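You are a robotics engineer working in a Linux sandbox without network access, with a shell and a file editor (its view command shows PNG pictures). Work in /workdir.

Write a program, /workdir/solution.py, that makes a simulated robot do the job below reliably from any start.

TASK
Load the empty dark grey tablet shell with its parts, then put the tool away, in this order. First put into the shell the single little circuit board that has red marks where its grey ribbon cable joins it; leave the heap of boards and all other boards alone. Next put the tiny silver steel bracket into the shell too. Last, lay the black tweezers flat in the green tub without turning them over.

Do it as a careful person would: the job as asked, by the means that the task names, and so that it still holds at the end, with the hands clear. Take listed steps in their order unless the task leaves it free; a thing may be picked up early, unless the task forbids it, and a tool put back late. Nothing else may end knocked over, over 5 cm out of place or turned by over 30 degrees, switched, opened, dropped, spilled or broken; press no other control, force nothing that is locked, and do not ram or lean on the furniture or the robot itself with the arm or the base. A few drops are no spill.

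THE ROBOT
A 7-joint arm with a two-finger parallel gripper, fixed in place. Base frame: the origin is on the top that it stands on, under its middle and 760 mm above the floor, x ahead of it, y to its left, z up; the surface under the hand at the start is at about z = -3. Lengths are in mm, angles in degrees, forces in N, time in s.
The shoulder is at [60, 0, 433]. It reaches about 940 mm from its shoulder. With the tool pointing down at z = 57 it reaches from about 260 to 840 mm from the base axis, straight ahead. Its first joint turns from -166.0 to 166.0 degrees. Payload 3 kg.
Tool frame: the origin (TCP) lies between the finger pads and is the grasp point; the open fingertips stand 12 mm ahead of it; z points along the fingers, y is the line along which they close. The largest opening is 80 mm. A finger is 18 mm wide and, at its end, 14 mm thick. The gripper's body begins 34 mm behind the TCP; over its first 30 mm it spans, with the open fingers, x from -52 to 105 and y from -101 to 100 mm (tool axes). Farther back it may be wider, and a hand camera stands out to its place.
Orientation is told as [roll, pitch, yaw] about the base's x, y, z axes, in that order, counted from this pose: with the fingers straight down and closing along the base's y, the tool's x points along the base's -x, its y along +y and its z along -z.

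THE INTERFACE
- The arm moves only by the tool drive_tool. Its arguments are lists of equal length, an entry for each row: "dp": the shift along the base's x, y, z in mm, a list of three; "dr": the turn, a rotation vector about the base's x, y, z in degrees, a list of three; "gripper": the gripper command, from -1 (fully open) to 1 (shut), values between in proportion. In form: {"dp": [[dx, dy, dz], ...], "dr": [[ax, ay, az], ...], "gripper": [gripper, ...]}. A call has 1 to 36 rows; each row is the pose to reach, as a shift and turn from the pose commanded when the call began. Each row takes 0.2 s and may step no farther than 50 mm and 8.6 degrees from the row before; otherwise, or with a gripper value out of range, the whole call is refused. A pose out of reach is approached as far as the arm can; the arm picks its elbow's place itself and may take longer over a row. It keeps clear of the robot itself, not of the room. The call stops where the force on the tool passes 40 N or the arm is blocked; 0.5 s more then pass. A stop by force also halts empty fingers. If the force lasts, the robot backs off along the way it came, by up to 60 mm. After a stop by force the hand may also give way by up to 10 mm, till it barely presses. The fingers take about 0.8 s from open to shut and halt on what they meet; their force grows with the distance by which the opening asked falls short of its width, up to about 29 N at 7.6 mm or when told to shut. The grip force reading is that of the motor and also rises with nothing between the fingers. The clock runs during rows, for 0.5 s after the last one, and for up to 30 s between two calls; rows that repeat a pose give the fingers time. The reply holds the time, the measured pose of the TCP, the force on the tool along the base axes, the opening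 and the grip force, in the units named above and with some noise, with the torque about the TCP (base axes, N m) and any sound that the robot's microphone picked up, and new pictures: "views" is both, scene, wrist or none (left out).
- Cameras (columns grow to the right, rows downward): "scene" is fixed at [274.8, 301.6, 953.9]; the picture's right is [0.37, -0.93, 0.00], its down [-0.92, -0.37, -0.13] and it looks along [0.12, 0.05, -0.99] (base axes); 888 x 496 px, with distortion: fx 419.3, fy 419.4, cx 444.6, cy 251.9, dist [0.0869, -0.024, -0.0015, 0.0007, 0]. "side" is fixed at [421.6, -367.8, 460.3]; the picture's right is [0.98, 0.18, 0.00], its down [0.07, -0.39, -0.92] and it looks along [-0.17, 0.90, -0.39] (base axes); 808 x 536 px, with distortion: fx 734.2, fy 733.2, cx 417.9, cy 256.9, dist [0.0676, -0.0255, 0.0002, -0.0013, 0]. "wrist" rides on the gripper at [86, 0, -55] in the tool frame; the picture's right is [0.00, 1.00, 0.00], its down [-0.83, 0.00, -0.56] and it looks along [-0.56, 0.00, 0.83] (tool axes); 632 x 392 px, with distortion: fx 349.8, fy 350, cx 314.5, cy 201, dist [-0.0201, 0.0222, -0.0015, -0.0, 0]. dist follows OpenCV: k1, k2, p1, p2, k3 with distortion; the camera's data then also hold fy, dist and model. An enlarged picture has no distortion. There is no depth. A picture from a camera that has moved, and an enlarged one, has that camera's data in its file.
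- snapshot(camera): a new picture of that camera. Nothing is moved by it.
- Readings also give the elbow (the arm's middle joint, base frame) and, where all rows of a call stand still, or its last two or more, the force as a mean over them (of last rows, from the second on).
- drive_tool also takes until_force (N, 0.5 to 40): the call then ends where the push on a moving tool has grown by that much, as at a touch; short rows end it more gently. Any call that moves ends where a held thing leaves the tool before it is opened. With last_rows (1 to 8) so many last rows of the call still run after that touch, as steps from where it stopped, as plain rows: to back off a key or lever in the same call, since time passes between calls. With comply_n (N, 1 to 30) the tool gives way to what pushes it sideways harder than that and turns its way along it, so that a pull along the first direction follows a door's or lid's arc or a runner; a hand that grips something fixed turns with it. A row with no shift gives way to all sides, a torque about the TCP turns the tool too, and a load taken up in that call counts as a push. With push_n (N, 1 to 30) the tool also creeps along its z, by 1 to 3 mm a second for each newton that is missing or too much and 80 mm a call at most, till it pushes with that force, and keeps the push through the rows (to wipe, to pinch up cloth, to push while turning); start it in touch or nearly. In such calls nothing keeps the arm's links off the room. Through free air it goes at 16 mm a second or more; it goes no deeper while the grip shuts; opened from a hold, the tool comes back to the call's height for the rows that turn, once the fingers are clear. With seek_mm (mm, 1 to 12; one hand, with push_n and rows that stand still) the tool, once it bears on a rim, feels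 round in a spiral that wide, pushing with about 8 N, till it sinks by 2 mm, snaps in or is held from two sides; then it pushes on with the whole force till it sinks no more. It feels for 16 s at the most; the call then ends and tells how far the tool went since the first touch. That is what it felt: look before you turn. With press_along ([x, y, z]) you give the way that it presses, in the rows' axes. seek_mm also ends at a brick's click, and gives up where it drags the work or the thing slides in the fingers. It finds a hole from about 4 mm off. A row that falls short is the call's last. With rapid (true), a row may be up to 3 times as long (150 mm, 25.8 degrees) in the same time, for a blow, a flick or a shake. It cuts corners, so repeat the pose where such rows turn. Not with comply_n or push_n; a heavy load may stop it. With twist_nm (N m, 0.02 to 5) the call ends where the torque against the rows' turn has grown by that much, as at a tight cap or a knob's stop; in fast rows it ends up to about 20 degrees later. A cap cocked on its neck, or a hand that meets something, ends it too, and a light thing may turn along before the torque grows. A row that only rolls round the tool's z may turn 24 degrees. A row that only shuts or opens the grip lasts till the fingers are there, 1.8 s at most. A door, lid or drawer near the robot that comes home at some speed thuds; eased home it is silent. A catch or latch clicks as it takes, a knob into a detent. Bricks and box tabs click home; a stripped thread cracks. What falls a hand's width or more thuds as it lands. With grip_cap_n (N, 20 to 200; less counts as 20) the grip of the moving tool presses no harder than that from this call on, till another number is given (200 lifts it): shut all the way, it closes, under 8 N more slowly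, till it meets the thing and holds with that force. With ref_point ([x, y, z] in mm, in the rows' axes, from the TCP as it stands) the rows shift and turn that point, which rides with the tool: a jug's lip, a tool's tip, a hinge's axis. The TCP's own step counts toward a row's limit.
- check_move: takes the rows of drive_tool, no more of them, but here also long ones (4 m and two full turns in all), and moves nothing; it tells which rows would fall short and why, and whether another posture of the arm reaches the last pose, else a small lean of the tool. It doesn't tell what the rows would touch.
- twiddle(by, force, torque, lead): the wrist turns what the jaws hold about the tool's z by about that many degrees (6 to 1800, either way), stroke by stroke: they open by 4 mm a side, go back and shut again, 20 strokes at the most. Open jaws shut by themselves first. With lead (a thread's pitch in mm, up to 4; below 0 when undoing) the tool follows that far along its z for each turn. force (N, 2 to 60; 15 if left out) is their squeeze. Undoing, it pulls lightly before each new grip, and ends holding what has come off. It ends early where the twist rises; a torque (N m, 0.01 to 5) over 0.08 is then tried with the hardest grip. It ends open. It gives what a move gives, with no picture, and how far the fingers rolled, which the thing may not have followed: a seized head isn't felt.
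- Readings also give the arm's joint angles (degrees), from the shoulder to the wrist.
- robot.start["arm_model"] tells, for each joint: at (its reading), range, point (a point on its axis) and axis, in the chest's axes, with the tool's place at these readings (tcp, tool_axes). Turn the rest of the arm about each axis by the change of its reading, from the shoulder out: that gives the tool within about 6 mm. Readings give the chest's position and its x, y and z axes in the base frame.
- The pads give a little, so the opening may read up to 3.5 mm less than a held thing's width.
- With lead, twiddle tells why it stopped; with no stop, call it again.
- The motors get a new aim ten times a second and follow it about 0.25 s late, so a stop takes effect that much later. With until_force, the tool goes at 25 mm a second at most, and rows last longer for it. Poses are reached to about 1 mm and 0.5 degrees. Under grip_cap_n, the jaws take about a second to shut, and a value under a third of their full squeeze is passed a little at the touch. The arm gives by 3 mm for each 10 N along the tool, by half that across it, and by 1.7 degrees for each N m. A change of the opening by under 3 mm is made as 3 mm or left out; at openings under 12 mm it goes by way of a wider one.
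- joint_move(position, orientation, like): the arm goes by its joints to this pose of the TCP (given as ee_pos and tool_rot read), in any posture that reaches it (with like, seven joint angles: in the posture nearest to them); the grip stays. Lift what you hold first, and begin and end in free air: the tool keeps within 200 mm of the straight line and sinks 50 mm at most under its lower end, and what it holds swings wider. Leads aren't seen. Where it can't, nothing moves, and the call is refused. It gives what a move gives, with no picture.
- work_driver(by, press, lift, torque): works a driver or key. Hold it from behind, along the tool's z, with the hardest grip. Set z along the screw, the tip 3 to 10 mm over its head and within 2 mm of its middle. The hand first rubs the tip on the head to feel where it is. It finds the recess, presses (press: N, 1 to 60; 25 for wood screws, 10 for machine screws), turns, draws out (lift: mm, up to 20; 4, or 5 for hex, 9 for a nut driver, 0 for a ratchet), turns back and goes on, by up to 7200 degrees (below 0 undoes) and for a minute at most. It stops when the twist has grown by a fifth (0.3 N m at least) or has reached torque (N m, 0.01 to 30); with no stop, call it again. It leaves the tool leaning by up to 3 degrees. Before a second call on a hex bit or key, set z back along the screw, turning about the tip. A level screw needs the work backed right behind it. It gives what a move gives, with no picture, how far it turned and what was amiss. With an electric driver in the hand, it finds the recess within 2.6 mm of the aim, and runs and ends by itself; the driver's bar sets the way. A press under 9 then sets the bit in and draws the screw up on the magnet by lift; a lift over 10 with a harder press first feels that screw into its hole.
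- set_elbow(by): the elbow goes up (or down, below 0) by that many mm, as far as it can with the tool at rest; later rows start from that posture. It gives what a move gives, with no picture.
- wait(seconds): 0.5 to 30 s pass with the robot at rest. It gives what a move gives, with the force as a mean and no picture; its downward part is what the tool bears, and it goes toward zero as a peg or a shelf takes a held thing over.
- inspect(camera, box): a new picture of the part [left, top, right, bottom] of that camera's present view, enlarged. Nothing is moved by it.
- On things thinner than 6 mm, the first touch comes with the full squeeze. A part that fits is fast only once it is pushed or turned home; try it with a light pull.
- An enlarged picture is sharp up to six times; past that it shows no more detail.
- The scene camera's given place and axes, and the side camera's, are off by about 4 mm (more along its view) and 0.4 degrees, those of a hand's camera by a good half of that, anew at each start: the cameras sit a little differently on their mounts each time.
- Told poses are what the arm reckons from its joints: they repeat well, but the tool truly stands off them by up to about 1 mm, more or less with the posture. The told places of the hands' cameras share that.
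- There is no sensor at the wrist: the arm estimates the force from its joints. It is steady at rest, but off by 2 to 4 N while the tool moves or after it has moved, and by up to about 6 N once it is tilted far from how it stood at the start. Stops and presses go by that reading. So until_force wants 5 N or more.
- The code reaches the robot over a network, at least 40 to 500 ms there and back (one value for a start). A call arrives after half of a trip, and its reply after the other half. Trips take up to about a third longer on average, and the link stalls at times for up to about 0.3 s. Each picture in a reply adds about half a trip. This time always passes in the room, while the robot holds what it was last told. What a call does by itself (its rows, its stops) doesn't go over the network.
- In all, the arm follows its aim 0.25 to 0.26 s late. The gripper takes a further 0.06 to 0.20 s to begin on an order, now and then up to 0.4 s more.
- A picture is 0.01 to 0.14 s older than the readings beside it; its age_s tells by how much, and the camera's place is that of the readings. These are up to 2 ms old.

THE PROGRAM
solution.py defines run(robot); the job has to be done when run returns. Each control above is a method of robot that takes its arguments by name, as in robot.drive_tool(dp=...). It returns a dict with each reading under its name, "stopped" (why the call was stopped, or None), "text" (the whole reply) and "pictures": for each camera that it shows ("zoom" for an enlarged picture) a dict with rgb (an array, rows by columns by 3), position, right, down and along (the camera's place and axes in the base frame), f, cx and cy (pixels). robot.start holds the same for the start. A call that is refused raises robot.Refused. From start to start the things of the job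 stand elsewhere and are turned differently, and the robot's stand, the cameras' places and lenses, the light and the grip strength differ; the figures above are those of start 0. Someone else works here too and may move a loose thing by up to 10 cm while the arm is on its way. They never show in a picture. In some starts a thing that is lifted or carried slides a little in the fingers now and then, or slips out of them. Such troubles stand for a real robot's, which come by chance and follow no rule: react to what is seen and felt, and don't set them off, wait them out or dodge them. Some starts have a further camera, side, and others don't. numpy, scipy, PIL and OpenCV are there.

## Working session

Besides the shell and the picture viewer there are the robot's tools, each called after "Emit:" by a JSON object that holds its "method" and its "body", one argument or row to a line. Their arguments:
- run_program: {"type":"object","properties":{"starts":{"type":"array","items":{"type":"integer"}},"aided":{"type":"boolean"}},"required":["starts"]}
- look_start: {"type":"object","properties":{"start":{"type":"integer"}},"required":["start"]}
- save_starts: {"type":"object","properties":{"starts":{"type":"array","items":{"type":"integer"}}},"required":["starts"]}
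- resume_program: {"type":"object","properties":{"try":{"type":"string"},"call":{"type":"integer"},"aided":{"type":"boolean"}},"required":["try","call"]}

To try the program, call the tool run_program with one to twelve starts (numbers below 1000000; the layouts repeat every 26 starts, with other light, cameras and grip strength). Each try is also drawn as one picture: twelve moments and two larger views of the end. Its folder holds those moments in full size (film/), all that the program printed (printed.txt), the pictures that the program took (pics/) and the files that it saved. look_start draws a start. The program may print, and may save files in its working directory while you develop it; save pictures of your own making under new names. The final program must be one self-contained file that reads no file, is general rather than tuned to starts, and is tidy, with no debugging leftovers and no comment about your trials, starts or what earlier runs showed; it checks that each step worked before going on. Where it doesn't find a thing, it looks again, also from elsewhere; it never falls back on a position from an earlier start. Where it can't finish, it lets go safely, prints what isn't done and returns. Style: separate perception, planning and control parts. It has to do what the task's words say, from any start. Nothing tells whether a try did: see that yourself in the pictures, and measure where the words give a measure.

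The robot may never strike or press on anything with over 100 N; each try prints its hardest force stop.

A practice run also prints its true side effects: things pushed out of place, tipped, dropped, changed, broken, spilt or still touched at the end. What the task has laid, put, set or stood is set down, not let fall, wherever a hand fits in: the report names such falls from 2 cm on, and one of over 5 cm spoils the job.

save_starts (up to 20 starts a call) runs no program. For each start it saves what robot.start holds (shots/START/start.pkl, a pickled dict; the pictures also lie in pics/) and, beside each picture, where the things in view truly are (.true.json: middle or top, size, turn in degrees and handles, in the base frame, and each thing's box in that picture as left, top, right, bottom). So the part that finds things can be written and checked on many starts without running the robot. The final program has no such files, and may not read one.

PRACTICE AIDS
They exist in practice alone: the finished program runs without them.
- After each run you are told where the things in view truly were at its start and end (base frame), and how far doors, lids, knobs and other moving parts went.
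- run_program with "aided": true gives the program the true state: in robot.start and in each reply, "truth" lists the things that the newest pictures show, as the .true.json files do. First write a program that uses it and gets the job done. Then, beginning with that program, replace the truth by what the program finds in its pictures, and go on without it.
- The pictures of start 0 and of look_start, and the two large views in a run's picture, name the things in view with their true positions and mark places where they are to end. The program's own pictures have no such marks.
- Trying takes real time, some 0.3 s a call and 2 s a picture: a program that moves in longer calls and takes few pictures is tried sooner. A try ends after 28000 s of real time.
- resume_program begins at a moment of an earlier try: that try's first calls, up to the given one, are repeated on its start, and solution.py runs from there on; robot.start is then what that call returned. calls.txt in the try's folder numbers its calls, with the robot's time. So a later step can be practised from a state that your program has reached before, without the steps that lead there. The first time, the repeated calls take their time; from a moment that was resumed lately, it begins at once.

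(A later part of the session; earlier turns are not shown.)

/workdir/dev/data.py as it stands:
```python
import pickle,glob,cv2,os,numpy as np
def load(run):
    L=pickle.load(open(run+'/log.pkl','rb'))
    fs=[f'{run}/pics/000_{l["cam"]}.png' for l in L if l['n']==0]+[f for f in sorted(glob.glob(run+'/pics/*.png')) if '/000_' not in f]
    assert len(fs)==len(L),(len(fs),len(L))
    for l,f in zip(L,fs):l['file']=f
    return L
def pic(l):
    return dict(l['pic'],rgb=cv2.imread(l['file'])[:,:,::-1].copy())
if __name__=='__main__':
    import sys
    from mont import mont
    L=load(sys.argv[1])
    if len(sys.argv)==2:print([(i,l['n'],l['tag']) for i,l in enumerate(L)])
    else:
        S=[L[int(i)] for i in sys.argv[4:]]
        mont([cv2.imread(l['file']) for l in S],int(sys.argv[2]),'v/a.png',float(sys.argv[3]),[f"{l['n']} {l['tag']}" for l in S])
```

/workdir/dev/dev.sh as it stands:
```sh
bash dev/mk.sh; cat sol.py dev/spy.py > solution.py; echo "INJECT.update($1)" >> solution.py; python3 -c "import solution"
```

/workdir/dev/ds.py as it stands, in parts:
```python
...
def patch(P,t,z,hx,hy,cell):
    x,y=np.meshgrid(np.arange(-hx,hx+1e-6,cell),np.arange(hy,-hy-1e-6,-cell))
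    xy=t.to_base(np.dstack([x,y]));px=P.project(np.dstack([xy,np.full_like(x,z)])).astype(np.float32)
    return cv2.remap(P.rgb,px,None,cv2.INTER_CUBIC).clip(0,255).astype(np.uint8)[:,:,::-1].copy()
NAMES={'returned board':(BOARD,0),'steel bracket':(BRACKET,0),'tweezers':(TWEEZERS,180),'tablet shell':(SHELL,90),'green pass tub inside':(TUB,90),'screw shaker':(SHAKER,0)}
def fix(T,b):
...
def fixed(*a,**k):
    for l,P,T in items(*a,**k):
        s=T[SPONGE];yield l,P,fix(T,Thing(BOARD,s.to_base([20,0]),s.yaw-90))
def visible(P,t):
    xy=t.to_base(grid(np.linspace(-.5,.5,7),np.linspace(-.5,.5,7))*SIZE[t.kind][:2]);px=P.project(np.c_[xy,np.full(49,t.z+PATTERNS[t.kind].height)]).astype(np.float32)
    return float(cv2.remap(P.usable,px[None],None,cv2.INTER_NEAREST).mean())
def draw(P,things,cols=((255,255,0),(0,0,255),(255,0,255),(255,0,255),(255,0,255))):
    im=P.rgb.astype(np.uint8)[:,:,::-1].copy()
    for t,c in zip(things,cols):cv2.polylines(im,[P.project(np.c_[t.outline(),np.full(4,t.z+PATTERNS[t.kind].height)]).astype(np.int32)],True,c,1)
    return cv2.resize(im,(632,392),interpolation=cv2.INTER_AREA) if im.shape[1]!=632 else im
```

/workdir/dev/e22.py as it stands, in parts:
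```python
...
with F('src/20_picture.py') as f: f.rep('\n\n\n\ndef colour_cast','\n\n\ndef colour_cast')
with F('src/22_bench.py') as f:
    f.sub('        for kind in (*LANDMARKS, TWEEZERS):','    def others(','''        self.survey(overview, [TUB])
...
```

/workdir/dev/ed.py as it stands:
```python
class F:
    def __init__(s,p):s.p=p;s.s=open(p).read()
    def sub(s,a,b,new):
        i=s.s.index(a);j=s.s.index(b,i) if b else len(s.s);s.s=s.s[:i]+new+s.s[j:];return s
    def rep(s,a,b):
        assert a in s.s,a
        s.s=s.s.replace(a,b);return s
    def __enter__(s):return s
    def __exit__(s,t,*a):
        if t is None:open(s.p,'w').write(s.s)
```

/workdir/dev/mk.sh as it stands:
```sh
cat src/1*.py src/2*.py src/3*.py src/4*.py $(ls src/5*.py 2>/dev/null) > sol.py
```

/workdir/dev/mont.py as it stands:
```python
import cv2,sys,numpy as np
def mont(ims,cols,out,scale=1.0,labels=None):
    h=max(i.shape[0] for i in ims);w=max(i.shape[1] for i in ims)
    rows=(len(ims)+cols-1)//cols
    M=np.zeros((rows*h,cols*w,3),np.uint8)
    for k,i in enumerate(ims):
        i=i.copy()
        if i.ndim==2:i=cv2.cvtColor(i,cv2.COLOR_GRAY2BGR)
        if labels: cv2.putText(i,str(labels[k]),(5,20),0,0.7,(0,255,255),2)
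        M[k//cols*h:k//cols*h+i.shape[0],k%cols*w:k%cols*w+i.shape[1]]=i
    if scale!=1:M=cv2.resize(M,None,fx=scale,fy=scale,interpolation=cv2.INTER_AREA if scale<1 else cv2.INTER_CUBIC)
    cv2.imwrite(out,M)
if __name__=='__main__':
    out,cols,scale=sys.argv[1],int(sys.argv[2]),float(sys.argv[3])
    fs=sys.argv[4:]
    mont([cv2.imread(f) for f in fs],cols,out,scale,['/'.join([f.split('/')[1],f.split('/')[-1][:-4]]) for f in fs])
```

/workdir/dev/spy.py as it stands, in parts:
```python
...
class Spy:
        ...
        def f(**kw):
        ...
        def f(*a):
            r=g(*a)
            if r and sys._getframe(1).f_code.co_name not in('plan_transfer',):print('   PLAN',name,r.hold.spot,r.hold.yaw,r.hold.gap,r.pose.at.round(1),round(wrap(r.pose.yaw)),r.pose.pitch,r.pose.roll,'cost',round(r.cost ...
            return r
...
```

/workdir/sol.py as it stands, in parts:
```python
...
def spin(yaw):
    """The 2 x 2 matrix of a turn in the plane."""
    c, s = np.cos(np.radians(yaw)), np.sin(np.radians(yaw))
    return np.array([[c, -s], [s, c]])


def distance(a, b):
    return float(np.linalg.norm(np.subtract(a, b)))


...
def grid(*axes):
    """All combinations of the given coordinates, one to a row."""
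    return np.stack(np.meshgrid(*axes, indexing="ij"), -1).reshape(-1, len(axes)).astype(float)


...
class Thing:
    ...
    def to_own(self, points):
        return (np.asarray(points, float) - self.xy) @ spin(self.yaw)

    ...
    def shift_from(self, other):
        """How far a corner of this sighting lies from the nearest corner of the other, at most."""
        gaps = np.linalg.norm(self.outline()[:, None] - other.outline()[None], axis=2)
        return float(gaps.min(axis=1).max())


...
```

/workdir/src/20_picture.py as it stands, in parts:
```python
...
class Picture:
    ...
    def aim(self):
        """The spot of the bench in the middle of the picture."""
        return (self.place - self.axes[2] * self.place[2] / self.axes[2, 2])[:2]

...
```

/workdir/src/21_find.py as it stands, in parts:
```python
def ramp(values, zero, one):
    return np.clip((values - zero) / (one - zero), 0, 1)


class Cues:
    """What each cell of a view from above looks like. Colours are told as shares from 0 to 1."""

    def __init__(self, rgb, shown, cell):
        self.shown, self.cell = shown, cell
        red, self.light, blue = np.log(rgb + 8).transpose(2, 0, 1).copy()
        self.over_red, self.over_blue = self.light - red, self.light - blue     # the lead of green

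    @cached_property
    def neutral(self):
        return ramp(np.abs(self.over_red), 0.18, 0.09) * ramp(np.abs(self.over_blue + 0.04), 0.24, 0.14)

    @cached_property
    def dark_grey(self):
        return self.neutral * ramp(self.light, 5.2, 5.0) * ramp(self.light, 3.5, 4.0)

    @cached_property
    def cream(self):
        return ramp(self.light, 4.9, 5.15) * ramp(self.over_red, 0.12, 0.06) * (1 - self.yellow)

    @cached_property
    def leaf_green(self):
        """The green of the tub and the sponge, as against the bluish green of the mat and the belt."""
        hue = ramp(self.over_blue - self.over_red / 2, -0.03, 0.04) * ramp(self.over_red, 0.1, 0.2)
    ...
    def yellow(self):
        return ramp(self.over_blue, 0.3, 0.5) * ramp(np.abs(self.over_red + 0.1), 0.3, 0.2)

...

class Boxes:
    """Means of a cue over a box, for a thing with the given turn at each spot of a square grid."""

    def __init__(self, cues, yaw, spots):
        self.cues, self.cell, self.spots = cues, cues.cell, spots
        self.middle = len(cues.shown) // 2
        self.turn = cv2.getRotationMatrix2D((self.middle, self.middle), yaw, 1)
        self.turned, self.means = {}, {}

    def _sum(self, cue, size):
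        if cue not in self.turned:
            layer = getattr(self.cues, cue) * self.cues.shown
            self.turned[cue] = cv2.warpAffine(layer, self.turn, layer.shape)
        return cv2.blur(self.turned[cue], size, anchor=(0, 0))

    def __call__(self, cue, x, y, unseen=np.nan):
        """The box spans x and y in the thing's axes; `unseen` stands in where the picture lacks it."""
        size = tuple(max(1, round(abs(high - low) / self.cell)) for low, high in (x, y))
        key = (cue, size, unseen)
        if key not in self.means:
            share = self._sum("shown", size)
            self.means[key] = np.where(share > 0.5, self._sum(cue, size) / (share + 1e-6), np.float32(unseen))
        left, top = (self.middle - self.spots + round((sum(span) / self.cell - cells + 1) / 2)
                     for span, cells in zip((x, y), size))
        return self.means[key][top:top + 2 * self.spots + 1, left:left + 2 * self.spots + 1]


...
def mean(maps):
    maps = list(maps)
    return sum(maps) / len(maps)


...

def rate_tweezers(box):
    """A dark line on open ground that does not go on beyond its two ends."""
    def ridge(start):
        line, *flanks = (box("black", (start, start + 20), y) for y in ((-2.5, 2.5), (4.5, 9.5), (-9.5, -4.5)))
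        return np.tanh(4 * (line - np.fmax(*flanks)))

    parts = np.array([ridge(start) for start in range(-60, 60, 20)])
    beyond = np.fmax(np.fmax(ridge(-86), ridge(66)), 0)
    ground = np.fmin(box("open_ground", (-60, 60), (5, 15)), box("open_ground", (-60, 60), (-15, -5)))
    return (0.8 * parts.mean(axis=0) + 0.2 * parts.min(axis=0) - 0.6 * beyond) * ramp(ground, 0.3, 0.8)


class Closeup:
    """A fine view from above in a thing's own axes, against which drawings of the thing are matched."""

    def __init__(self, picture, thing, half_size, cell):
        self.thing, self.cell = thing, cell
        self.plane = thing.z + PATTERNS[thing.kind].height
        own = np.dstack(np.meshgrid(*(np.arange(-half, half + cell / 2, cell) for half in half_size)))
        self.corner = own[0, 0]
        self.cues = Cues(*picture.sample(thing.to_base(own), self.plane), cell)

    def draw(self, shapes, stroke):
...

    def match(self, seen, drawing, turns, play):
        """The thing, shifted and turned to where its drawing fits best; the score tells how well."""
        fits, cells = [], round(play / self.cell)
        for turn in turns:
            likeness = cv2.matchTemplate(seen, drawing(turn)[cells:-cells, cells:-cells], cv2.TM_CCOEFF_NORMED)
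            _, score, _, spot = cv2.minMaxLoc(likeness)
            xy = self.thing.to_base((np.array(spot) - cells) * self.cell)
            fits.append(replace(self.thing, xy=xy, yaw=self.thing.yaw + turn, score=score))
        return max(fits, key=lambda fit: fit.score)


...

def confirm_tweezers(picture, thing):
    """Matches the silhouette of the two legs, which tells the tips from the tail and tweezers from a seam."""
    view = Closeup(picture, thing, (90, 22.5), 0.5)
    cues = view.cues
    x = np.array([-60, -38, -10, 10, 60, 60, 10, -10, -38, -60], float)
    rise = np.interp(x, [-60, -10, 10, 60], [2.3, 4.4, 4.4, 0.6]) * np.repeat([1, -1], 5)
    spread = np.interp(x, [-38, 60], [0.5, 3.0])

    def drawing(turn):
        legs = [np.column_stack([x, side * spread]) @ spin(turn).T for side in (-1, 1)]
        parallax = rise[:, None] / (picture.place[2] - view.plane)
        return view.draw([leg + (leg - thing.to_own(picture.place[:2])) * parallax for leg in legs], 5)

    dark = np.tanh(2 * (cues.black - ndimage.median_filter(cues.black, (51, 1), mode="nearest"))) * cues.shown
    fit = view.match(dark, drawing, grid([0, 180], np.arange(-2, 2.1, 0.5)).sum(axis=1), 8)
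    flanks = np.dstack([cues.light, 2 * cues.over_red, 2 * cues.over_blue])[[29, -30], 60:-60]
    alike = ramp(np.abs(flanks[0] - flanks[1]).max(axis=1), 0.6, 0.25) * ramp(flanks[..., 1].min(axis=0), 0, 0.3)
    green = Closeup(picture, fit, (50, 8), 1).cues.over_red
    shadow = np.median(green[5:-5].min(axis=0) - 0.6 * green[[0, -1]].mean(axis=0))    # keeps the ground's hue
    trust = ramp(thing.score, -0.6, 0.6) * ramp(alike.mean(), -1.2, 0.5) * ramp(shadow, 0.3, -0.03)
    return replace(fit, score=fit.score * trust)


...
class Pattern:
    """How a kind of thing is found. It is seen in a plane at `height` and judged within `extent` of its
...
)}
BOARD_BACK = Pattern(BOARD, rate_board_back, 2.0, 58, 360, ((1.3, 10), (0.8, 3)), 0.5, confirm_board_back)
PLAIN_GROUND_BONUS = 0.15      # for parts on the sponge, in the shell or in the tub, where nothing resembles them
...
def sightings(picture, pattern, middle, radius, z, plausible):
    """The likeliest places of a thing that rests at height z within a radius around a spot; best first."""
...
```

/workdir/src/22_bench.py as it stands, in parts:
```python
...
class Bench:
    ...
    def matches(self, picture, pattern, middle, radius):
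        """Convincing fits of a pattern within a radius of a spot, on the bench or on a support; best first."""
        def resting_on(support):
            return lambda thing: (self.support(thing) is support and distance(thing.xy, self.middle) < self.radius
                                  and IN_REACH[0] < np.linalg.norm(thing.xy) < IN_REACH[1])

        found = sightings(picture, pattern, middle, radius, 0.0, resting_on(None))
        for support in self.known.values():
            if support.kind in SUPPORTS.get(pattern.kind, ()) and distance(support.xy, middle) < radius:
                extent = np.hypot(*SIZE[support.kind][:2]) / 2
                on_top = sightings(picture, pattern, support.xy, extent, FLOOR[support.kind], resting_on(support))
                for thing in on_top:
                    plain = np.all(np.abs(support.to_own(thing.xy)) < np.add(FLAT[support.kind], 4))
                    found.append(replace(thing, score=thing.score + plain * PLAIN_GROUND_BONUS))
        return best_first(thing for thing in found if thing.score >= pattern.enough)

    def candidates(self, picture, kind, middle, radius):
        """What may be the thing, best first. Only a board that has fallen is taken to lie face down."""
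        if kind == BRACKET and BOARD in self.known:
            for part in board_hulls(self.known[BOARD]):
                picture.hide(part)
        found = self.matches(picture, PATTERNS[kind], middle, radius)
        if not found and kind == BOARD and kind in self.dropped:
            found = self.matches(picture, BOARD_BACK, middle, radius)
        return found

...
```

View /workdir/v/a.png

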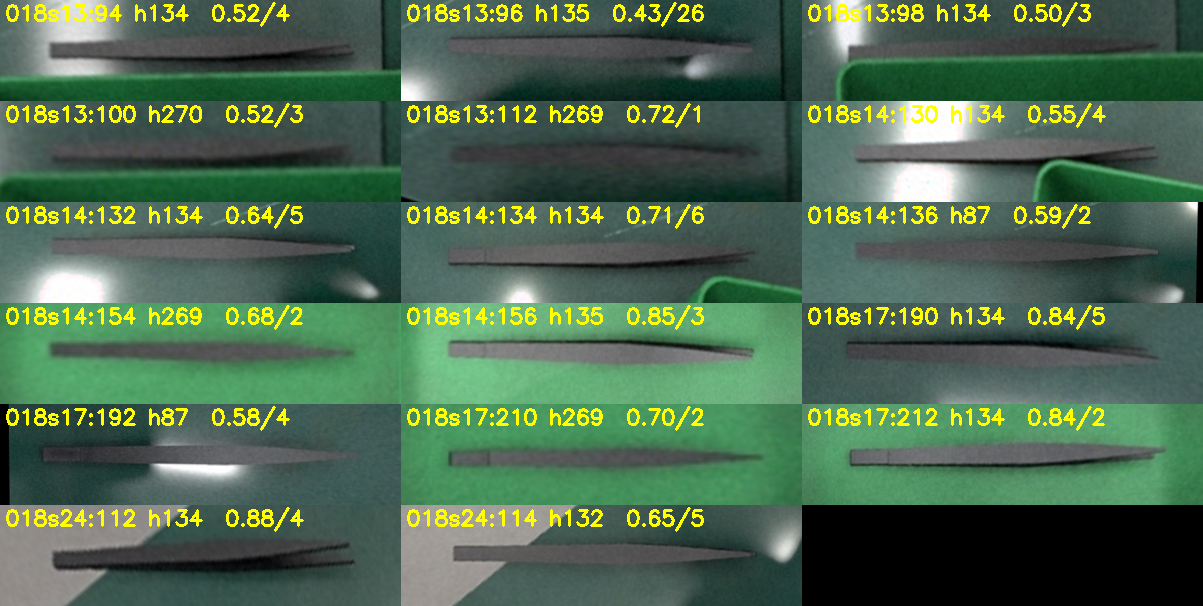

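```bash
cd /workdir && cat > dev/e23.py <<'E'
from ed import F
with F('src/21_find.py') as f:
    f.rep('''

class Boxes:''','''
    @cached_property
    def drab(self):
        """Neither green nor bright."""
        return -2 * np.clip(self.over_red, 0, 0.3) - 0.3 * self.light - 0.6 * ramp(self.light, 4.7, 5.1)


class Boxes:''')
    f.rep('def rate_tweezers(box):','def rate_tweezers(box, cue="black"):')
    f.rep('box("black", (start','box(cue, (start')
    f.rep('''

class Closeup:''','''

def rate_tweezers_flank(box):
    """Tweezers on their side shine, so that they stand out by colour rather than by darkness."""
    return rate_tweezers(box, "drab")


class Closeup:''')
    f.rep('''    def match(self, seen''','''    def ridges(self, layer):
        """What stands out of the layer as a narrow line along the thing."""
        return np.tanh(2 * (layer - ndimage.median_filter(layer, (51, 1), mode="nearest"))) * self.cues.shown

    def match(self, seen''')
    f.sub('def confirm_tweezers(','    flanks = np.dstack','''LEG_PROFILE = np.array([[-60, 2.3], [-38, 3.2], [-10, 4.4], [10, 4.4], [60, 0.6]])
LEG = np.vstack([LEG_PROFILE, LEG_PROFILE[::-1] * [1, -1]])
EITHER_WAY = grid([0, 180], np.arange(-2, 2.1, 0.5)).sum(axis=1)


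def confirm_tweezers_flank(picture, thing):
    """Matches the outline of the upper leg."""
    view = Closeup(picture, thing, (90, 22.5), 0.5)
    fit = view.match(view.ridges(view.cues.drab), lambda turn: view.draw([LEG @ spin(turn).T], 5), EITHER_WAY, 8)
    return replace(fit, score=fit.score * ramp(thing.score, -0.6, 0.6))


def confirm_tweezers(picture, thing):
    """Matches the silhouette of the two legs, which tells the tips from the tail and tweezers from a seam."""
    view = Closeup(picture, thing, (90, 22.5), 0.5)
    cues, x, rise = view.cues, LEG[:, 0], LEG[:, 1:]
    spread = np.interp(x, [-38, 60], [0.5, 3.0])

    def drawing(turn):
        legs = [np.column_stack([x, side * spread]) @ spin(turn).T for side in (-1, 1)]
        parallax = rise / (picture.place[2] - view.plane)
        return view.draw([leg + (leg - thing.to_own(picture.place[:2])) * parallax for leg in legs], 5)

    fit = view.match(view.ridges(cues.black), drawing, EITHER_WAY, 8)
''')
    f.sub('BOARD_BACK = ','PLAIN_GROUND','''OVERTURNED = {pattern.kind: pattern for pattern in (
    Pattern(BOARD, rate_board_back, 2.0, 58, 360, ((1.3, 10), (0.8, 3)), 0.5, confirm_board_back),
    Pattern(TWEEZERS, rate_tweezers_flank, 2.5, 86, 180, ((1.7, 3), (0.9, 1)), 0.65, confirm_tweezers_flank),
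)}
''')
with F('src/22_bench.py') as f:
    f.rep('Only a board that has fallen is taken to lie face down.','Only one that has fallen is taken to lie overturned.')
    f.rep('if not found and kind == BOARD and kind in self.dropped:','if not found and kind in self.dropped and kind in OVERTURNED:')
    f.rep('BOARD_BACK','OVERTURNED[kind]')
E
PYTHONPATH=dev python3 dev/e23.py; bash dev/mk.sh; cat > dev/t11.py <<'E'
from ds import *
o=[];up=[];fp=[]
for l,P,T in fixed('runs/01[578]*',('tweezers',)):
    t=T.get(TWEEZERS)
    if not t:continue
    s=sightings(P,OVERTURNED[TWEEZERS],P.aim(),160,0.,lambda t:True)
    g=[x for x in s if x.shift_from(t)<25];b=[x for x in s if abs(t.to_own(x.xy)[1])>8 or distance(x.xy,t.xy)>100]
    if b:fp.append((round(float(b[0].score),2),l['name']))
    if visible(P,replace(t,z=0))>.9 and distance(P.aim(),t.xy)<150:
        (o if t.score>45 else up).append('%.2f/%.0f'%(g[0].score,g[0].shift_from(t)) if g else '-')
print('toppled',*o);print('upright',*up);print(sorted(fp)[::-1][:8],len(fp))
E
python3 dev/t11.py
```

```text
toppled 0.72/2 0.86/2 0.76/2 0.84/2 0.76/3 0.94/3 0.85/2 0.93/2 0.96/3 0.94/3 0.93/3 0.79/3 0.95/2 0.92/3 0.88/3 0.92/2
upright 0.82/1 0.77/2 0.86/2 0.84/3 0.84/3 0.81/2 0.89/3 0.86/3 0.89/2 0.80/3 0.91/2 0.90/3 0.82/6 0.73/5 0.94/1 0.90/2 0.89/3 0.87/3 0.94/2 0.91/0 0.84/3 0.89/3 0.73/3 0.94/4 0.88/3 0.91/2 0.90/4 0.83/3 0.72/6 0.80/6 0.88/2 0.85/2 0.80/0 0.74/1 0.60/4 0.80/2 0.77/2 0.80/2 0.38/4 0.84/5 0.87/3 0.79/3 0.59/4 0.68/8 0.21/4 0.91/0 0.88/1 0.82/3 0.83/3 0.83/4 0.84/3 0.88/2 0.27/19 0.92/4 0.92/4 0.93/4 0.92/5 0.92/4 0.92/4 0.92/4 0.91/3 0.92/4 0.92/5 0.91/3 0.91/4 0.92/4 0.91/5 0.92/4 0.92/4 0.93/4 0.91/4 0.91/4 0.92/5 0.90/2
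[(0.78, '017s3:68'), (0.72, '018s13:112'), (0.7, '015s12:82'), (0.69, '018s13:110'), (0.69, '015s7:63'), (0.67, '015s12:84'), (0.66, '018s13:108'), (0.64, '015s9:80')] 107
```

```bash
cd /workdir && cat > dev/t12.py <<'E'
from ds import *
ims=[];labs=[]
W='017s3:68 018s13:112 015s12:82 018s13:110 015s7:63 015s12:84 018s13:108 015s9:80'.split()
for l,P,T in fixed('runs/01[578]*',('tweezers',)):
    if l['name'] not in W:continue
    t=T.get(TWEEZERS)
    s=sightings(P,OVERTURNED[TWEEZERS],P.aim(),160,0.,lambda t:True)
    b=[x for x in s if abs(t.to_own(x.xy)[1])>8 or distance(x.xy,t.xy)>100][0]
    ims.append(patch(P,b,3,90,40,0.6));labs.append(l['name']+' %.2f'%b.score)
mont(ims,4,'v/a.png',1,labs)
E
python3 dev/t12.py
```

```text
(no output)
```

View /workdir/v/a.png

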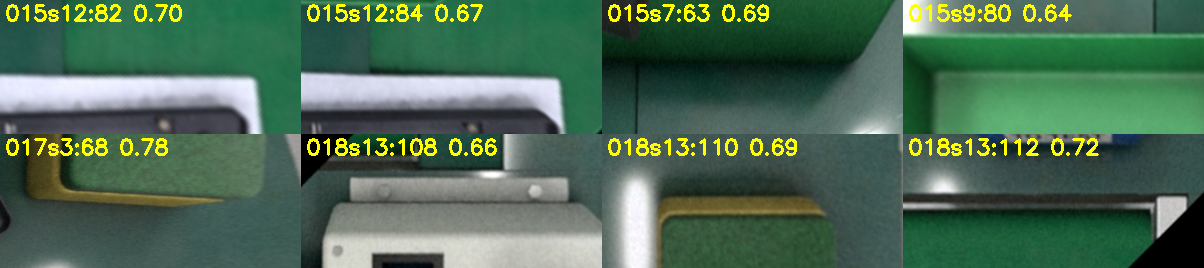

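```bash
cd /workdir && cat > dev/e24.py <<'E'
from ed import F
with F('src/21_find.py') as f:
    f.rep('''EITHER_WAY, 8)
    return replace(fit, score=fit.score * ramp(thing.score, -0.6, 0.6))
''','''EITHER_WAY, 8)
    cues = Closeup(picture, fit, (50, 8), 1).cues
    on_green, not_yellow = (cues.over_red[[0, -1]] > 0.08).all(axis=0).mean(), 1 - cues.yellow[6:-6].mean()
    return replace(fit, score=fit.score * ramp(thing.score, -0.6, 0.6) * ramp(on_green, -1.5, 0.5) * not_yellow)
''')
E
PYTHONPATH=dev python3 dev/e24.py; bash dev/dev.sh; python3 dev/t11.py | cut -c1-400
```

```text
toppled 0.72/2 0.86/2 0.76/2 0.84/2 0.76/3 0.94/3 0.85/2 0.93/2 0.96/3 0.94/3 0.93/3 0.79/3 0.95/2 0.92/3 0.88/3 0.92/2
upright 0.82/1 0.77/2 0.86/2 0.84/3 0.84/3 0.81/2 0.89/3 0.86/3 0.89/2 0.80/3 0.91/2 0.90/3 0.82/6 0.73/5 0.94/1 0.90/2 0.89/3 0.87/3 0.94/2 0.91/0 0.84/3 0.89/3 0.73/3 0.94/4 0.88/3 0.91/2 0.90/4 0.83/3 0.72/6 0.78/6 0.87/2 0.85/2 0.80/0 0.74/1 0.60/4 0.80/2 0.77/2 0.80/2 0.38/4 0.84/5 0.87/3 0.79/3 0.59/4 0.68/8 0.21/4 0.91/0 0.88/1 0.82/3 0.83/3 0.83/4 0.84/3 0.88/2 0.27/19 0.92/4 0.92/4 0.93/4
[(0.72, '018s13:112'), (0.69, '015s7:63'), (0.64, '015s9:80'), (0.64, '015s7:81'), (0.58, '015s12:62'), (0.53, '015s12:82'), (0.52, '018s14:136'), (0.5, '018s13:104')] 107
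```

Emit:
{"method": "run_program", "body": {
  "starts": [24,20,16,7,18],
  "aided": true
}}

```text
start 24: the program ran to its end; ended at 269 s after 102 calls; force stops 0; side effects: none; picture: runs/022_start24/film.png
truly, at the start (base frame, mm): returned board middle [270.0, 720.0, 34.0], turned 0.0 degrees; tablet shell middle [276.0, 498.0, 5.0], turned 11.0 degrees; steel bracket middle [270.0, 665.0, 34.0], turned 180.0 degrees; tweezers middle [424.0, 760.0, 4.0], turned 135.0 degrees; green pass tub inside top [430.0, 500.0, 2.0], turned -180.0 degrees; foam sheet middle [217.0, 429.0, 0.0], its own corners [[314.0, 582.0, 1.0], [127.0, 561.0, 1.0], [121.0, 276.0, -2.0], [308.0, 297.0, -2.0]], 100% lying open; wrist strap middle [91.0, 572.0, 11.0], its own corners [[114.0, 595.0, 1.0], [116.0, 593.0, 1.0], [116.0, 593.0, 22.0], [113.0, 595.0, 22.0]], 17% lying open; charging board middle [-5.0, 477.0, 13.0], turned 128.0 degrees; charging board middle [17.0, 481.0, 1.0], turned 142.0 degrees; strap snap middle [119.0, 598.0, 11.0], turned 44.0 degrees; charging board middle [-20.0, 506.0, 19.0], turned 126.0 degrees; charging board middle [-4.0, 493.0, 5.0], turned 132.0 degrees; charging board middle [-25.0, 486.0, 15.0], turned 120.0 degrees; charging board middle [-12.0, 531.0, 17.0], turned 133.0 degrees; charging board middle [-16.0, 499.0, 11.0], turned 122.0 degrees; charging board middle [7.0, 522.0, 2.0], turned 125.0 degrees
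truly, at the end (base frame, mm): returned board middle [255.0, 535.0, 5.0], turned -59.0 degrees; tablet shell middle [275.0, 498.0, 5.0], turned 11.0 degrees; steel bracket middle [253.0, 470.0, 5.0], turned 131.0 degrees; tweezers middle [427.0, 499.0, 6.0], turned 90.0 degrees; green pass tub inside top [430.0, 500.0, 2.0], turned 180.0 degrees; green pass tub middle [430.0, 500.0, 18.0], turned 180.0 degrees; tweezer leg middle [430.0, 498.0, 6.0], turned to -0.0 degrees (shut 0.0, open 3.0); ribbon cable middle [312.0, 439.0, 6.0], turned to -4.6 degrees (shut 0.0, open 120.0); ribbon cable middle [278.0, 495.0, 4.0], turned to 0.6 degrees (shut 0.0, open 120.0); foam sheet middle [217.0, 429.0, 0.0], its own corners [[314.0, 582.0, 1.0], [127.0, 561.0, 1.0], [121.0, 276.0, -2.0], [308.0, 297.0, -2.0]], 100% lying open; emergency stop middle [715.0, 469.0, 86.0], slid to 0.0 (shut 0.0, open 6.0); sponge middle [270.0, 698.0, 16.0]; screw shaker middle [635.0, 710.0, 15.0], turned -160.0 degrees; strap snap middle [119.0, 598.0, 11.0], turned 44.0 degrees; tiny screw middle [636.0, 733.0, 17.0], turned -107.0 degrees; tiny screw middle [627.0, 742.0, 17.0], turned -146.0 degrees
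truly, parts that move: ribbon cable turns from 0 (shut) to 120 (open) degrees: 4.4 at the start, 3.9 to 4.4 on the way, 3.9 at the end; ribbon cable turns from 0 (shut) to 120 (open) degrees: 8.2 at the start, 8.2 to 9.2 on the way, 9.2 at the end; tweezer leg turns from 0 (shut) to 3 (open) degrees: -0 at the start, -0 to 2.8 on the way, -0 at the end; ribbon cable turns from 0 (shut) to 120 (open) degrees: -8.6 at the start, -8.6 to -8.6 on the way, -8.6 at the end; ribbon cable turns from 0 (shut) to 120 (open) degrees: 4.3 at the start, 3.4 to 4.3 on the way, 3.4 at the end; ribbon cable turns from 0 (shut) to 120 (open) degrees: 8.9 at the start, 8.9 to 8.9 on the way, 8.9 at the end; ribbon cable turns from 0 (shut) to 120 (open) degrees: 9.4 at the start, 9.4 to 9.4 on the way, 9.4 at the end; ribbon cable turns from 0 (shut) to 120 (open) degrees: 14 at the start, 14 to 14 on the way, 14 at the end

start 20: the program ran to its end; ended at 304 s after 111 calls; force stops 0; side effects: none; picture: runs/022_start20/film.png
truly, at the start (base frame, mm): returned board middle [700.0, 318.0, 34.0], turned -45.0 degrees; tablet shell middle [457.0, 145.0, 6.0], turned 137.0 degrees; steel bracket middle [661.0, 279.0, 34.0], turned 135.0 degrees; tweezers middle [877.0, 195.0, 4.0], turned -100.0 degrees; green pass tub inside top [658.0, 49.0, 2.0], turned 135.0 degrees; green pass tub middle [658.0, 49.0, 18.0], turned 135.0 degrees; emergency stop middle [837.0, -174.0, 86.0], slid to 0.0 (shut 0.0, open 6.0); foam sheet middle [457.0, 149.0, 0.0], its own corners [[633.0, 189.0, 1.0], [486.0, 307.0, 1.0], [281.0, 110.0, -2.0], [428.0, -8.0, -2.0]], 100% lying open; ribbon cable middle [671.0, -356.0, 3.0], turned to -0.6 degrees (shut 0.0,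 open 120.0); belt speed dial middle [846.0, -264.0, 65.0], turned to 0.0 degrees (shut 0.0, open 90.0); ribbon cable middle [639.0, -388.0, 3.0], turned to -0.6 degrees (shut 0.0, open 120.0); blue test tub middle [689.0, -407.0, 18.0], turned -135.0 degrees; belt stop button middle [899.0, -228.0, 62.0], slid to -0.0 (shut 0.0, open 4.0); ribbon cable middle [718.0, -403.0, 3.0], turned to 0.6 degrees (shut 0.0, open 120.0)
truly, at the end (base frame, mm): returned board middle [484.0, 174.0, 5.0], turned -114.0 degrees; tablet shell middle [458.0, 145.0, 5.0], turned 137.0 degrees; steel bracket middle [425.0, 142.0, 5.0], turned 77.0 degrees; tweezers middle [657.0, 50.0, 6.0], turned -135.0 degrees; green pass tub inside top [658.0, 49.0, 2.0], turned 135.0 degrees; green pass tub middle [658.0, 49.0, 18.0], turned 135.0 degrees; tweezer leg middle [658.0, 52.0, 3.0], turned to -0.0 degrees (shut 0.0, open 3.0); ribbon cable middle [466.0, 131.0, 4.0], turned to 0.6 degrees (shut 0.0, open 120.0); ribbon cable middle [439.0, 71.0, 5.0], turned to -2.9 degrees (shut 0.0, open 120.0); foam sheet middle [457.0, 149.0, 0.0], its own corners [[633.0, 189.0, 1.0], [486.0, 307.0, 1.0], [281.0, 110.0, -2.0], [428.0, -8.0, -2.0]], 100% lying open; emergency stop middle [837.0, -174.0, 86.0], slid to 0.0 (shut 0.0, open 6.0); sponge middle [685.0, 303.0, 16.0]; screw shaker middle [951.0, 53.0, 15.0], turned 155.0 degrees; strap snap middle [506.0, 339.0, 11.0], turned -1.0 degrees; wrist strap middle [469.0, 339.0, 11.0], its own corners [[501.0, 341.0, 1.0], [501.0, 337.0, 1.0], [501.0, 337.0, 22.0], [501.0, 341.0, 22.0]], 17% lying open; belt speed dial middle [846.0, -264.0, 65.0], turned to 0.0 degrees (shut 0.0, open 90.0)
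truly, parts that move: emergency stop slides from 0 (shut) to 6 (open) mm: 0 at the start, 0 to 0 on the way, 0 at the end; ribbon cable turns from 0 (shut) to 120 (open) degrees: -0.6 at the start, -0.6 to -0.6 on the way, -0.6 at the end; belt speed dial turns from 0 (shut) to 90 (open) degrees: 0 at the start, 0 to 0 on the way, 0 at the end; ribbon cable turns from 0 (shut) to 120 (open) degrees: -0.6 at the start, -0.6 to -0.6 on the way, -0.6 at the end; belt stop button slides from 0 (shut) to 4 (open) mm: -0 at the start, -0 to -0 on the way, -0 at the end; ribbon cable turns from 0 (shut) to 120 (open) degrees: 0.6 at the start, 0.6 to 0.6 on the way, 0.6 at the end; ribbon cable turns from 0 (shut) to 120 (open) degrees: 4.4 at the start, 4 to 4.4 on the way, 4 at the end; ribbon cable turns from 0 (shut) to 120 (open) degrees: 8.2 at the start, 8.2 to 8.7 on the way, 8.7 at the end

start 16: the program ran to its end; ended at 222 s after 91 calls; force stops 0; side effects: none; picture: runs/022_start16/film.png
truly, at the start (base frame, mm): returned board middle [488.0, 531.0, 34.0], turned -45.0 degrees; tablet shell middle [245.0, 357.0, 6.0], turned 137.0 degrees; steel bracket middle [484.0, 553.0, 34.0], turned 41.0 degrees; tweezers middle [588.0, 363.0, 4.0], turned 100.0 degrees; green pass tub inside top [445.0, 262.0, 2.0], turned 135.0 degrees; green pass tub middle [445.0, 262.0, 18.0], turned 135.0 degrees; foam sheet middle [245.0, 362.0, 0.0], its own corners [[421.0, 401.0, 1.0], [274.0, 519.0, 1.0], [68.0, 322.0, -2.0], [216.0, 204.0, -2.0]], 100% lying open; ribbon cable middle [520.0, 498.0, 31.0], turned to 4.4 degrees (shut 0.0, open 120.0); tweezer leg middle [591.0, 362.0, 4.0], turned to -0.0 degrees (shut 0.0, open 3.0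); ribbon cable middle [566.0, 452.0, 21.0], turned to 8.2 degrees (shut 0.0, open 120.0); sponge middle [474.0, 516.0, 16.0]; strap snap middle [294.0, 551.0, 11.0], turned -1.0 degrees; wrist strap middle [257.0, 552.0, 11.0], its own corners [[289.0, 553.0, 1.0], [289.0, 549.0, 1.0], [289.0, 549.0, 22.0], [289.0, 553.0, 22.0]], 17% lying open; emergency stop middle [625.0, 38.0, 86.0], slid to 0.0 (shut 0.0, open 6.0); earth cord middle [350.0, 629.0, 2.0]; tiny screw middle [736.0, 303.0, 17.0], turned 176.0 degrees
truly, at the end (base frame, mm): returned board middle [213.0, 324.0, 5.0], turned 26.0 degrees; tablet shell middle [244.0, 358.0, 5.0], turned 137.0 degrees; steel bracket middle [242.0, 385.0, 5.0], turned 46.0 degrees; tweezers middle [442.0, 264.0, 6.0], turned 46.0 degrees; green pass tub inside top [445.0, 262.0, 2.0], turned 135.0 degrees; green pass tub middle [445.0, 262.0, 18.0], turned 135.0 degrees; tweezer leg middle [443.0, 260.0, 6.0], turned to -0.0 degrees (shut 0.0, open 3.0); ribbon cable middle [314.0, 373.0, 4.0], turned to -0.6 degrees (shut 0.0, open 120.0); ribbon cable middle [255.0, 344.0, 4.0], turned to 0.6 degrees (shut 0.0, open 120.0); foam sheet middle [245.0, 362.0, 0.0], its own corners [[421.0, 401.0, 1.0], [274.0, 519.0, 1.0], [68.0, 322.0, -2.0], [216.0, 204.0, -2.0]], 100% lying open; emergency stop middle [625.0, 38.0, 86.0], slid to 0.0 (shut 0.0, open 6.0); sponge middle [474.0, 518.0, 16.0]; tiny screw middle [736.0, 303.0, 17.0], turned 176.0 degrees; tiny screw middle [742.0, 294.0, 17.0], turned 33.0 degrees; screw shaker middle [739.0, 265.0, 15.0], turned 155.0 degrees; strap snap middle [294.0, 551.0, 11.0], turned -1.0 degrees
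truly, parts that move: ribbon cable turns from 0 (shut) to 120 (open) degrees: 4.4 at the start, 4.4 to 4.4 on the way, 4.4 at the end; tweezer leg turns from 0 (shut) to 3 (open) degrees: -0 at the start, -0 to 2.8 on the way, -0 at the end; ribbon cable turns from 0 (shut) to 120 (open) degrees: 8.2 at the start, 8.2 to 8.9 on the way, 8.9 at the end; emergency stop slides from 0 (shut) to 6 (open) mm: 0 at the start, 0 to 0 on the way, 0 at the end; belt speed dial turns from 0 (shut) to 90 (open) degrees: 0 at the start, 0 to 0 on the way, 0 at the end; belt stop button slides from 0 (shut) to 4 (open) mm: -0 at the start, -0 to -0 on the way, -0 at the end; ribbon cable turns from 0 (shut) to 120 (open) degrees: -0.6 at the start, -0.6 to -0.6 on the way, -0.6 at the end; ribbon cable turns from 0 (shut) to 120 (open) degrees: -8.6 at the start, -8.6 to -8.6 on the way, -8.6 at the end

start 7: the program ran to its end; ended at 225 s after 92 calls; force stops 0; side effects: none; picture: runs/022_start7/film.png
truly, at the start (base frame, mm): returned board middle [170.0, 720.0, 34.0], turned 0.0 degrees; tablet shell middle [173.0, 486.0, 5.0], turned -2.0 degrees; steel bracket middle [151.0, 685.0, 34.0], turned -14.0 degrees; tweezers middle [480.0, 513.0, 4.0], turned 162.0 degrees; green pass tub inside top [330.0, 500.0, 2.0], turned 180.0 degrees; charging board middle [-136.0, 447.0, 10.0], turned 116.0 degrees; charging board middle [-137.0, 423.0, 3.0], turned 112.0 degrees; face-down charging board middle [-188.0, 441.0, 8.0], turned 90.0 degrees; face-down charging board middle [-177.0, 423.0, 2.0], turned 97.0 degrees; face-down charging board middle [-153.0, 444.0, 5.0], turned 109.0 degrees; charging board middle [-156.0, 476.0, 14.0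], turned 105.0 degrees; charging board middle [-177.0, 457.0, 7.0], turned 96.0 degrees; charging board middle [-180.0, 477.0, 14.0], turned 87.0 degrees; charging board middle [-125.0, 486.0, 15.0], turned 120.0 degrees; charging board middle [-114.0, 451.0, 3.0], turned 126.0 degrees; charging board middle [-105.0, 477.0, 13.0], turned 128.0 degrees
truly, at the end (base frame, mm): returned board middle [151.0, 512.0, 5.0], turned -61.0 degrees; tablet shell middle [173.0, 487.0, 5.0], turned -2.0 degrees; steel bracket middle [150.0, 450.0, 5.0], turned -64.0 degrees; tweezers middle [329.0, 496.0, 6.0], turned 90.0 degrees; green pass tub inside top [330.0, 500.0, 2.0], turned 180.0 degrees; green pass tub middle [330.0, 500.0, 18.0], turned 180.0 degrees; tweezer leg middle [332.0, 494.0, 6.0], turned to -0.0 degrees (shut 0.0, open 3.0); ribbon cable middle [205.0, 414.0, 4.0], turned to -0.6 degrees (shut 0.0, open 120.0); ribbon cable middle [174.0, 472.0, 4.0], turned to 0.6 degrees (shut 0.0, open 120.0); foam sheet middle [118.0, 429.0, 0.0], its own corners [[214.0, 582.0, 1.0], [27.0, 561.0, 1.0], [21.0, 276.0, -2.0], [208.0, 297.0, -2.0]], 100% lying open; emergency stop middle [615.0, 469.0, 86.0], slid to 0.0 (shut 0.0, open 6.0); sponge middle [170.0, 701.0, 16.0]; screw shaker middle [535.0, 710.0, 15.0], turned -160.0 degrees; strap snap middle [19.0, 598.0, 11.0], turned 44.0 degrees; wrist strap middle [-8.0, 572.0, 11.0], its own corners [[14.0, 595.0, 1.0], [17.0, 593.0, 1.0], [16.0, 593.0, 22.0], [14.0, 595.0, 22.0]], 17% lying open; belt speed dial middle [685.0, 411.0, 65.0], turned to 0.0 degrees (shut 0.0, open 90.0)
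truly, parts that move: ribbon cable turns from 0 (shut) to 120 (open) degrees: 4.4 at the start, 4.4 to 4.4 on the way, 4.4 at the end; ribbon cable turns from 0 (shut) to 120 (open) degrees: 8.2 at the start, 8.2 to 8.7 on the way, 8.7 at the end; ribbon cable turns from 0 (shut) to 120 (open) degrees: -8.6 at the start, -8.6 to -8.6 on the way, -8.6 at the end; ribbon cable turns from 0 (shut) to 120 (open) degrees: 4.3 at the start, 4.3 to 4.3 on the way, 4.3 at the end; ribbon cable turns from 0 (shut) to 120 (open) degrees: 8.8 at the start, 8.8 to 8.8 on the way, 8.8 at the end; ribbon cable turns from 0 (shut) to 120 (open) degrees: 4 at the start, 4 to 4 on the way, 4 at the end; ribbon cable turns from 0 (shut) to 120 (open) degrees: 8.9 at the start, 8.9 to 8.9 on the way, 8.9 at the end; ribbon cable turns from 0 (shut) to 120 (open) degrees: -0.2 at the start, -0.2 to -0.2 on the way, -0.2 at the end

start 18: the program ran to its end; ended at 232 s after 89 calls; force stops 0; side effects: none; picture: runs/022_start18/film.png
truly, at the start (base frame, mm): returned board middle [417.0, 601.0, 34.0], turned -45.0 degrees; tablet shell middle [251.0, 458.0, 5.0], turned 156.0 degrees; steel bracket middle [387.0, 567.0, 34.0], turned 25.0 degrees; tweezers middle [576.0, 501.0, 4.0], turned -14.0 degrees; green pass tub inside top [375.0, 332.0, 2.0], turned 135.0 degrees; charging board middle [51.0, 624.0, 13.0], turned 83.0 degrees; charging board middle [8.0, 624.0, 10.0], turned 71.0 degrees; charging board middle [43.0, 644.0, 15.0], turned 75.0 degrees; charging board middle [61.0, 655.0, 19.0], turned 81.0 degrees; charging board middle [26.0, 611.0, 3.0], turned 81.0 degrees; charging board middle [-10.0, 608.0, 3.0], turned 67.0 degrees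; charging board middle [14.0, 659.0, 14.0], turned 61.0 degrees; face-down charging board middle [-6.0, 634.0, 5.0], turned 64.0 degrees; charging board middle [59.0, 648.0, 11.0], turned 77.0 degrees; charging board middle [23.0, 636.0, 5.0], turned 77.0 degrees; charging board middle [69.0, 611.0, 1.0], turned 97.0 degrees
truly, at the end (base frame, mm): returned board middle [242.0, 489.0, 5.0], turned -83.0 degrees; tablet shell middle [252.0, 458.0, 5.0], turned 158.0 degrees; steel bracket middle [211.0, 432.0, 5.0], turned 78.0 degrees; tweezers middle [374.0, 334.0, 6.0], turned 45.0 degrees; green pass tub inside top [375.0, 332.0, 2.0], turned 135.0 degrees; green pass tub middle [375.0, 332.0, 18.0], turned 135.0 degrees; tweezer leg middle [375.0, 331.0, 6.0], turned to -0.0 degrees (shut 0.0, open 3.0); ribbon cable middle [255.0, 378.0, 5.0], turned to -2.2 degrees (shut 0.0, open 120.0); ribbon cable middle [247.0, 443.0, 4.0], turned to 0.2 degrees (shut 0.0, open 120.0); emergency stop middle [554.0, 109.0, 86.0], slid to 0.0 (shut 0.0, open 6.0); foam sheet middle [174.0, 432.0, 0.0], its own corners [[351.0, 472.0, 1.0], [203.0, 590.0, 1.0], [-2.0, 393.0, -2.0], [145.0, 275.0, -2.0]], 100% lying open; sponge middle [402.0, 586.0, 16.0]; screw shaker middle [668.0, 336.0, 15.0], turned 155.0 degrees; belt speed dial middle [563.0, 18.0, 65.0], turned to 0.0 degrees (shut 0.0, open 90.0); belt stop button middle [617.0, 55.0, 62.0], slid to -0.0 (shut 0.0, open 4.0); strap snap middle [224.0, 622.0, 11.0], turned -1.0 degrees
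truly, parts that move: ribbon cable turns from 0 (shut) to 120 (open) degrees: 4.4 at the start, 4.4 to 5 on the way, 5 at the end; ribbon cable turns from 0 (shut) to 120 (open) degrees: 8.2 at the start, 8.2 to 8.6 on the way, 8.6 at the end; tweezer leg turns from 0 (shut) to 3 (open) degrees: -0 at the start, -0 to 2.8 on the way, -0 at the end; ribbon cable turns from 0 (shut) to 120 (open) degrees: -8.6 at the start, -8.6 to -8.6 on the way, -8.6 at the end; ribbon cable turns from 0 (shut) to 120 (open) degrees: 8.9 at the start, 8.9 to 8.9 on the way, 8.9 at the end; ribbon cable turns from 0 (shut) to 120 (open) degrees: 5.3 at the start, 5.3 to 5.3 on the way, 5.3 at the end; ribbon cable turns from 0 (shut) to 120 (open) degrees: 9.7 at the start, 9.7 to 9.7 on the way, 9.7 at the end; ribbon cable turns from 0 (shut) to 120 (open) degrees: 7.7 at the start, 6.6 to 7.7 on the way, 6.6 at the end
```

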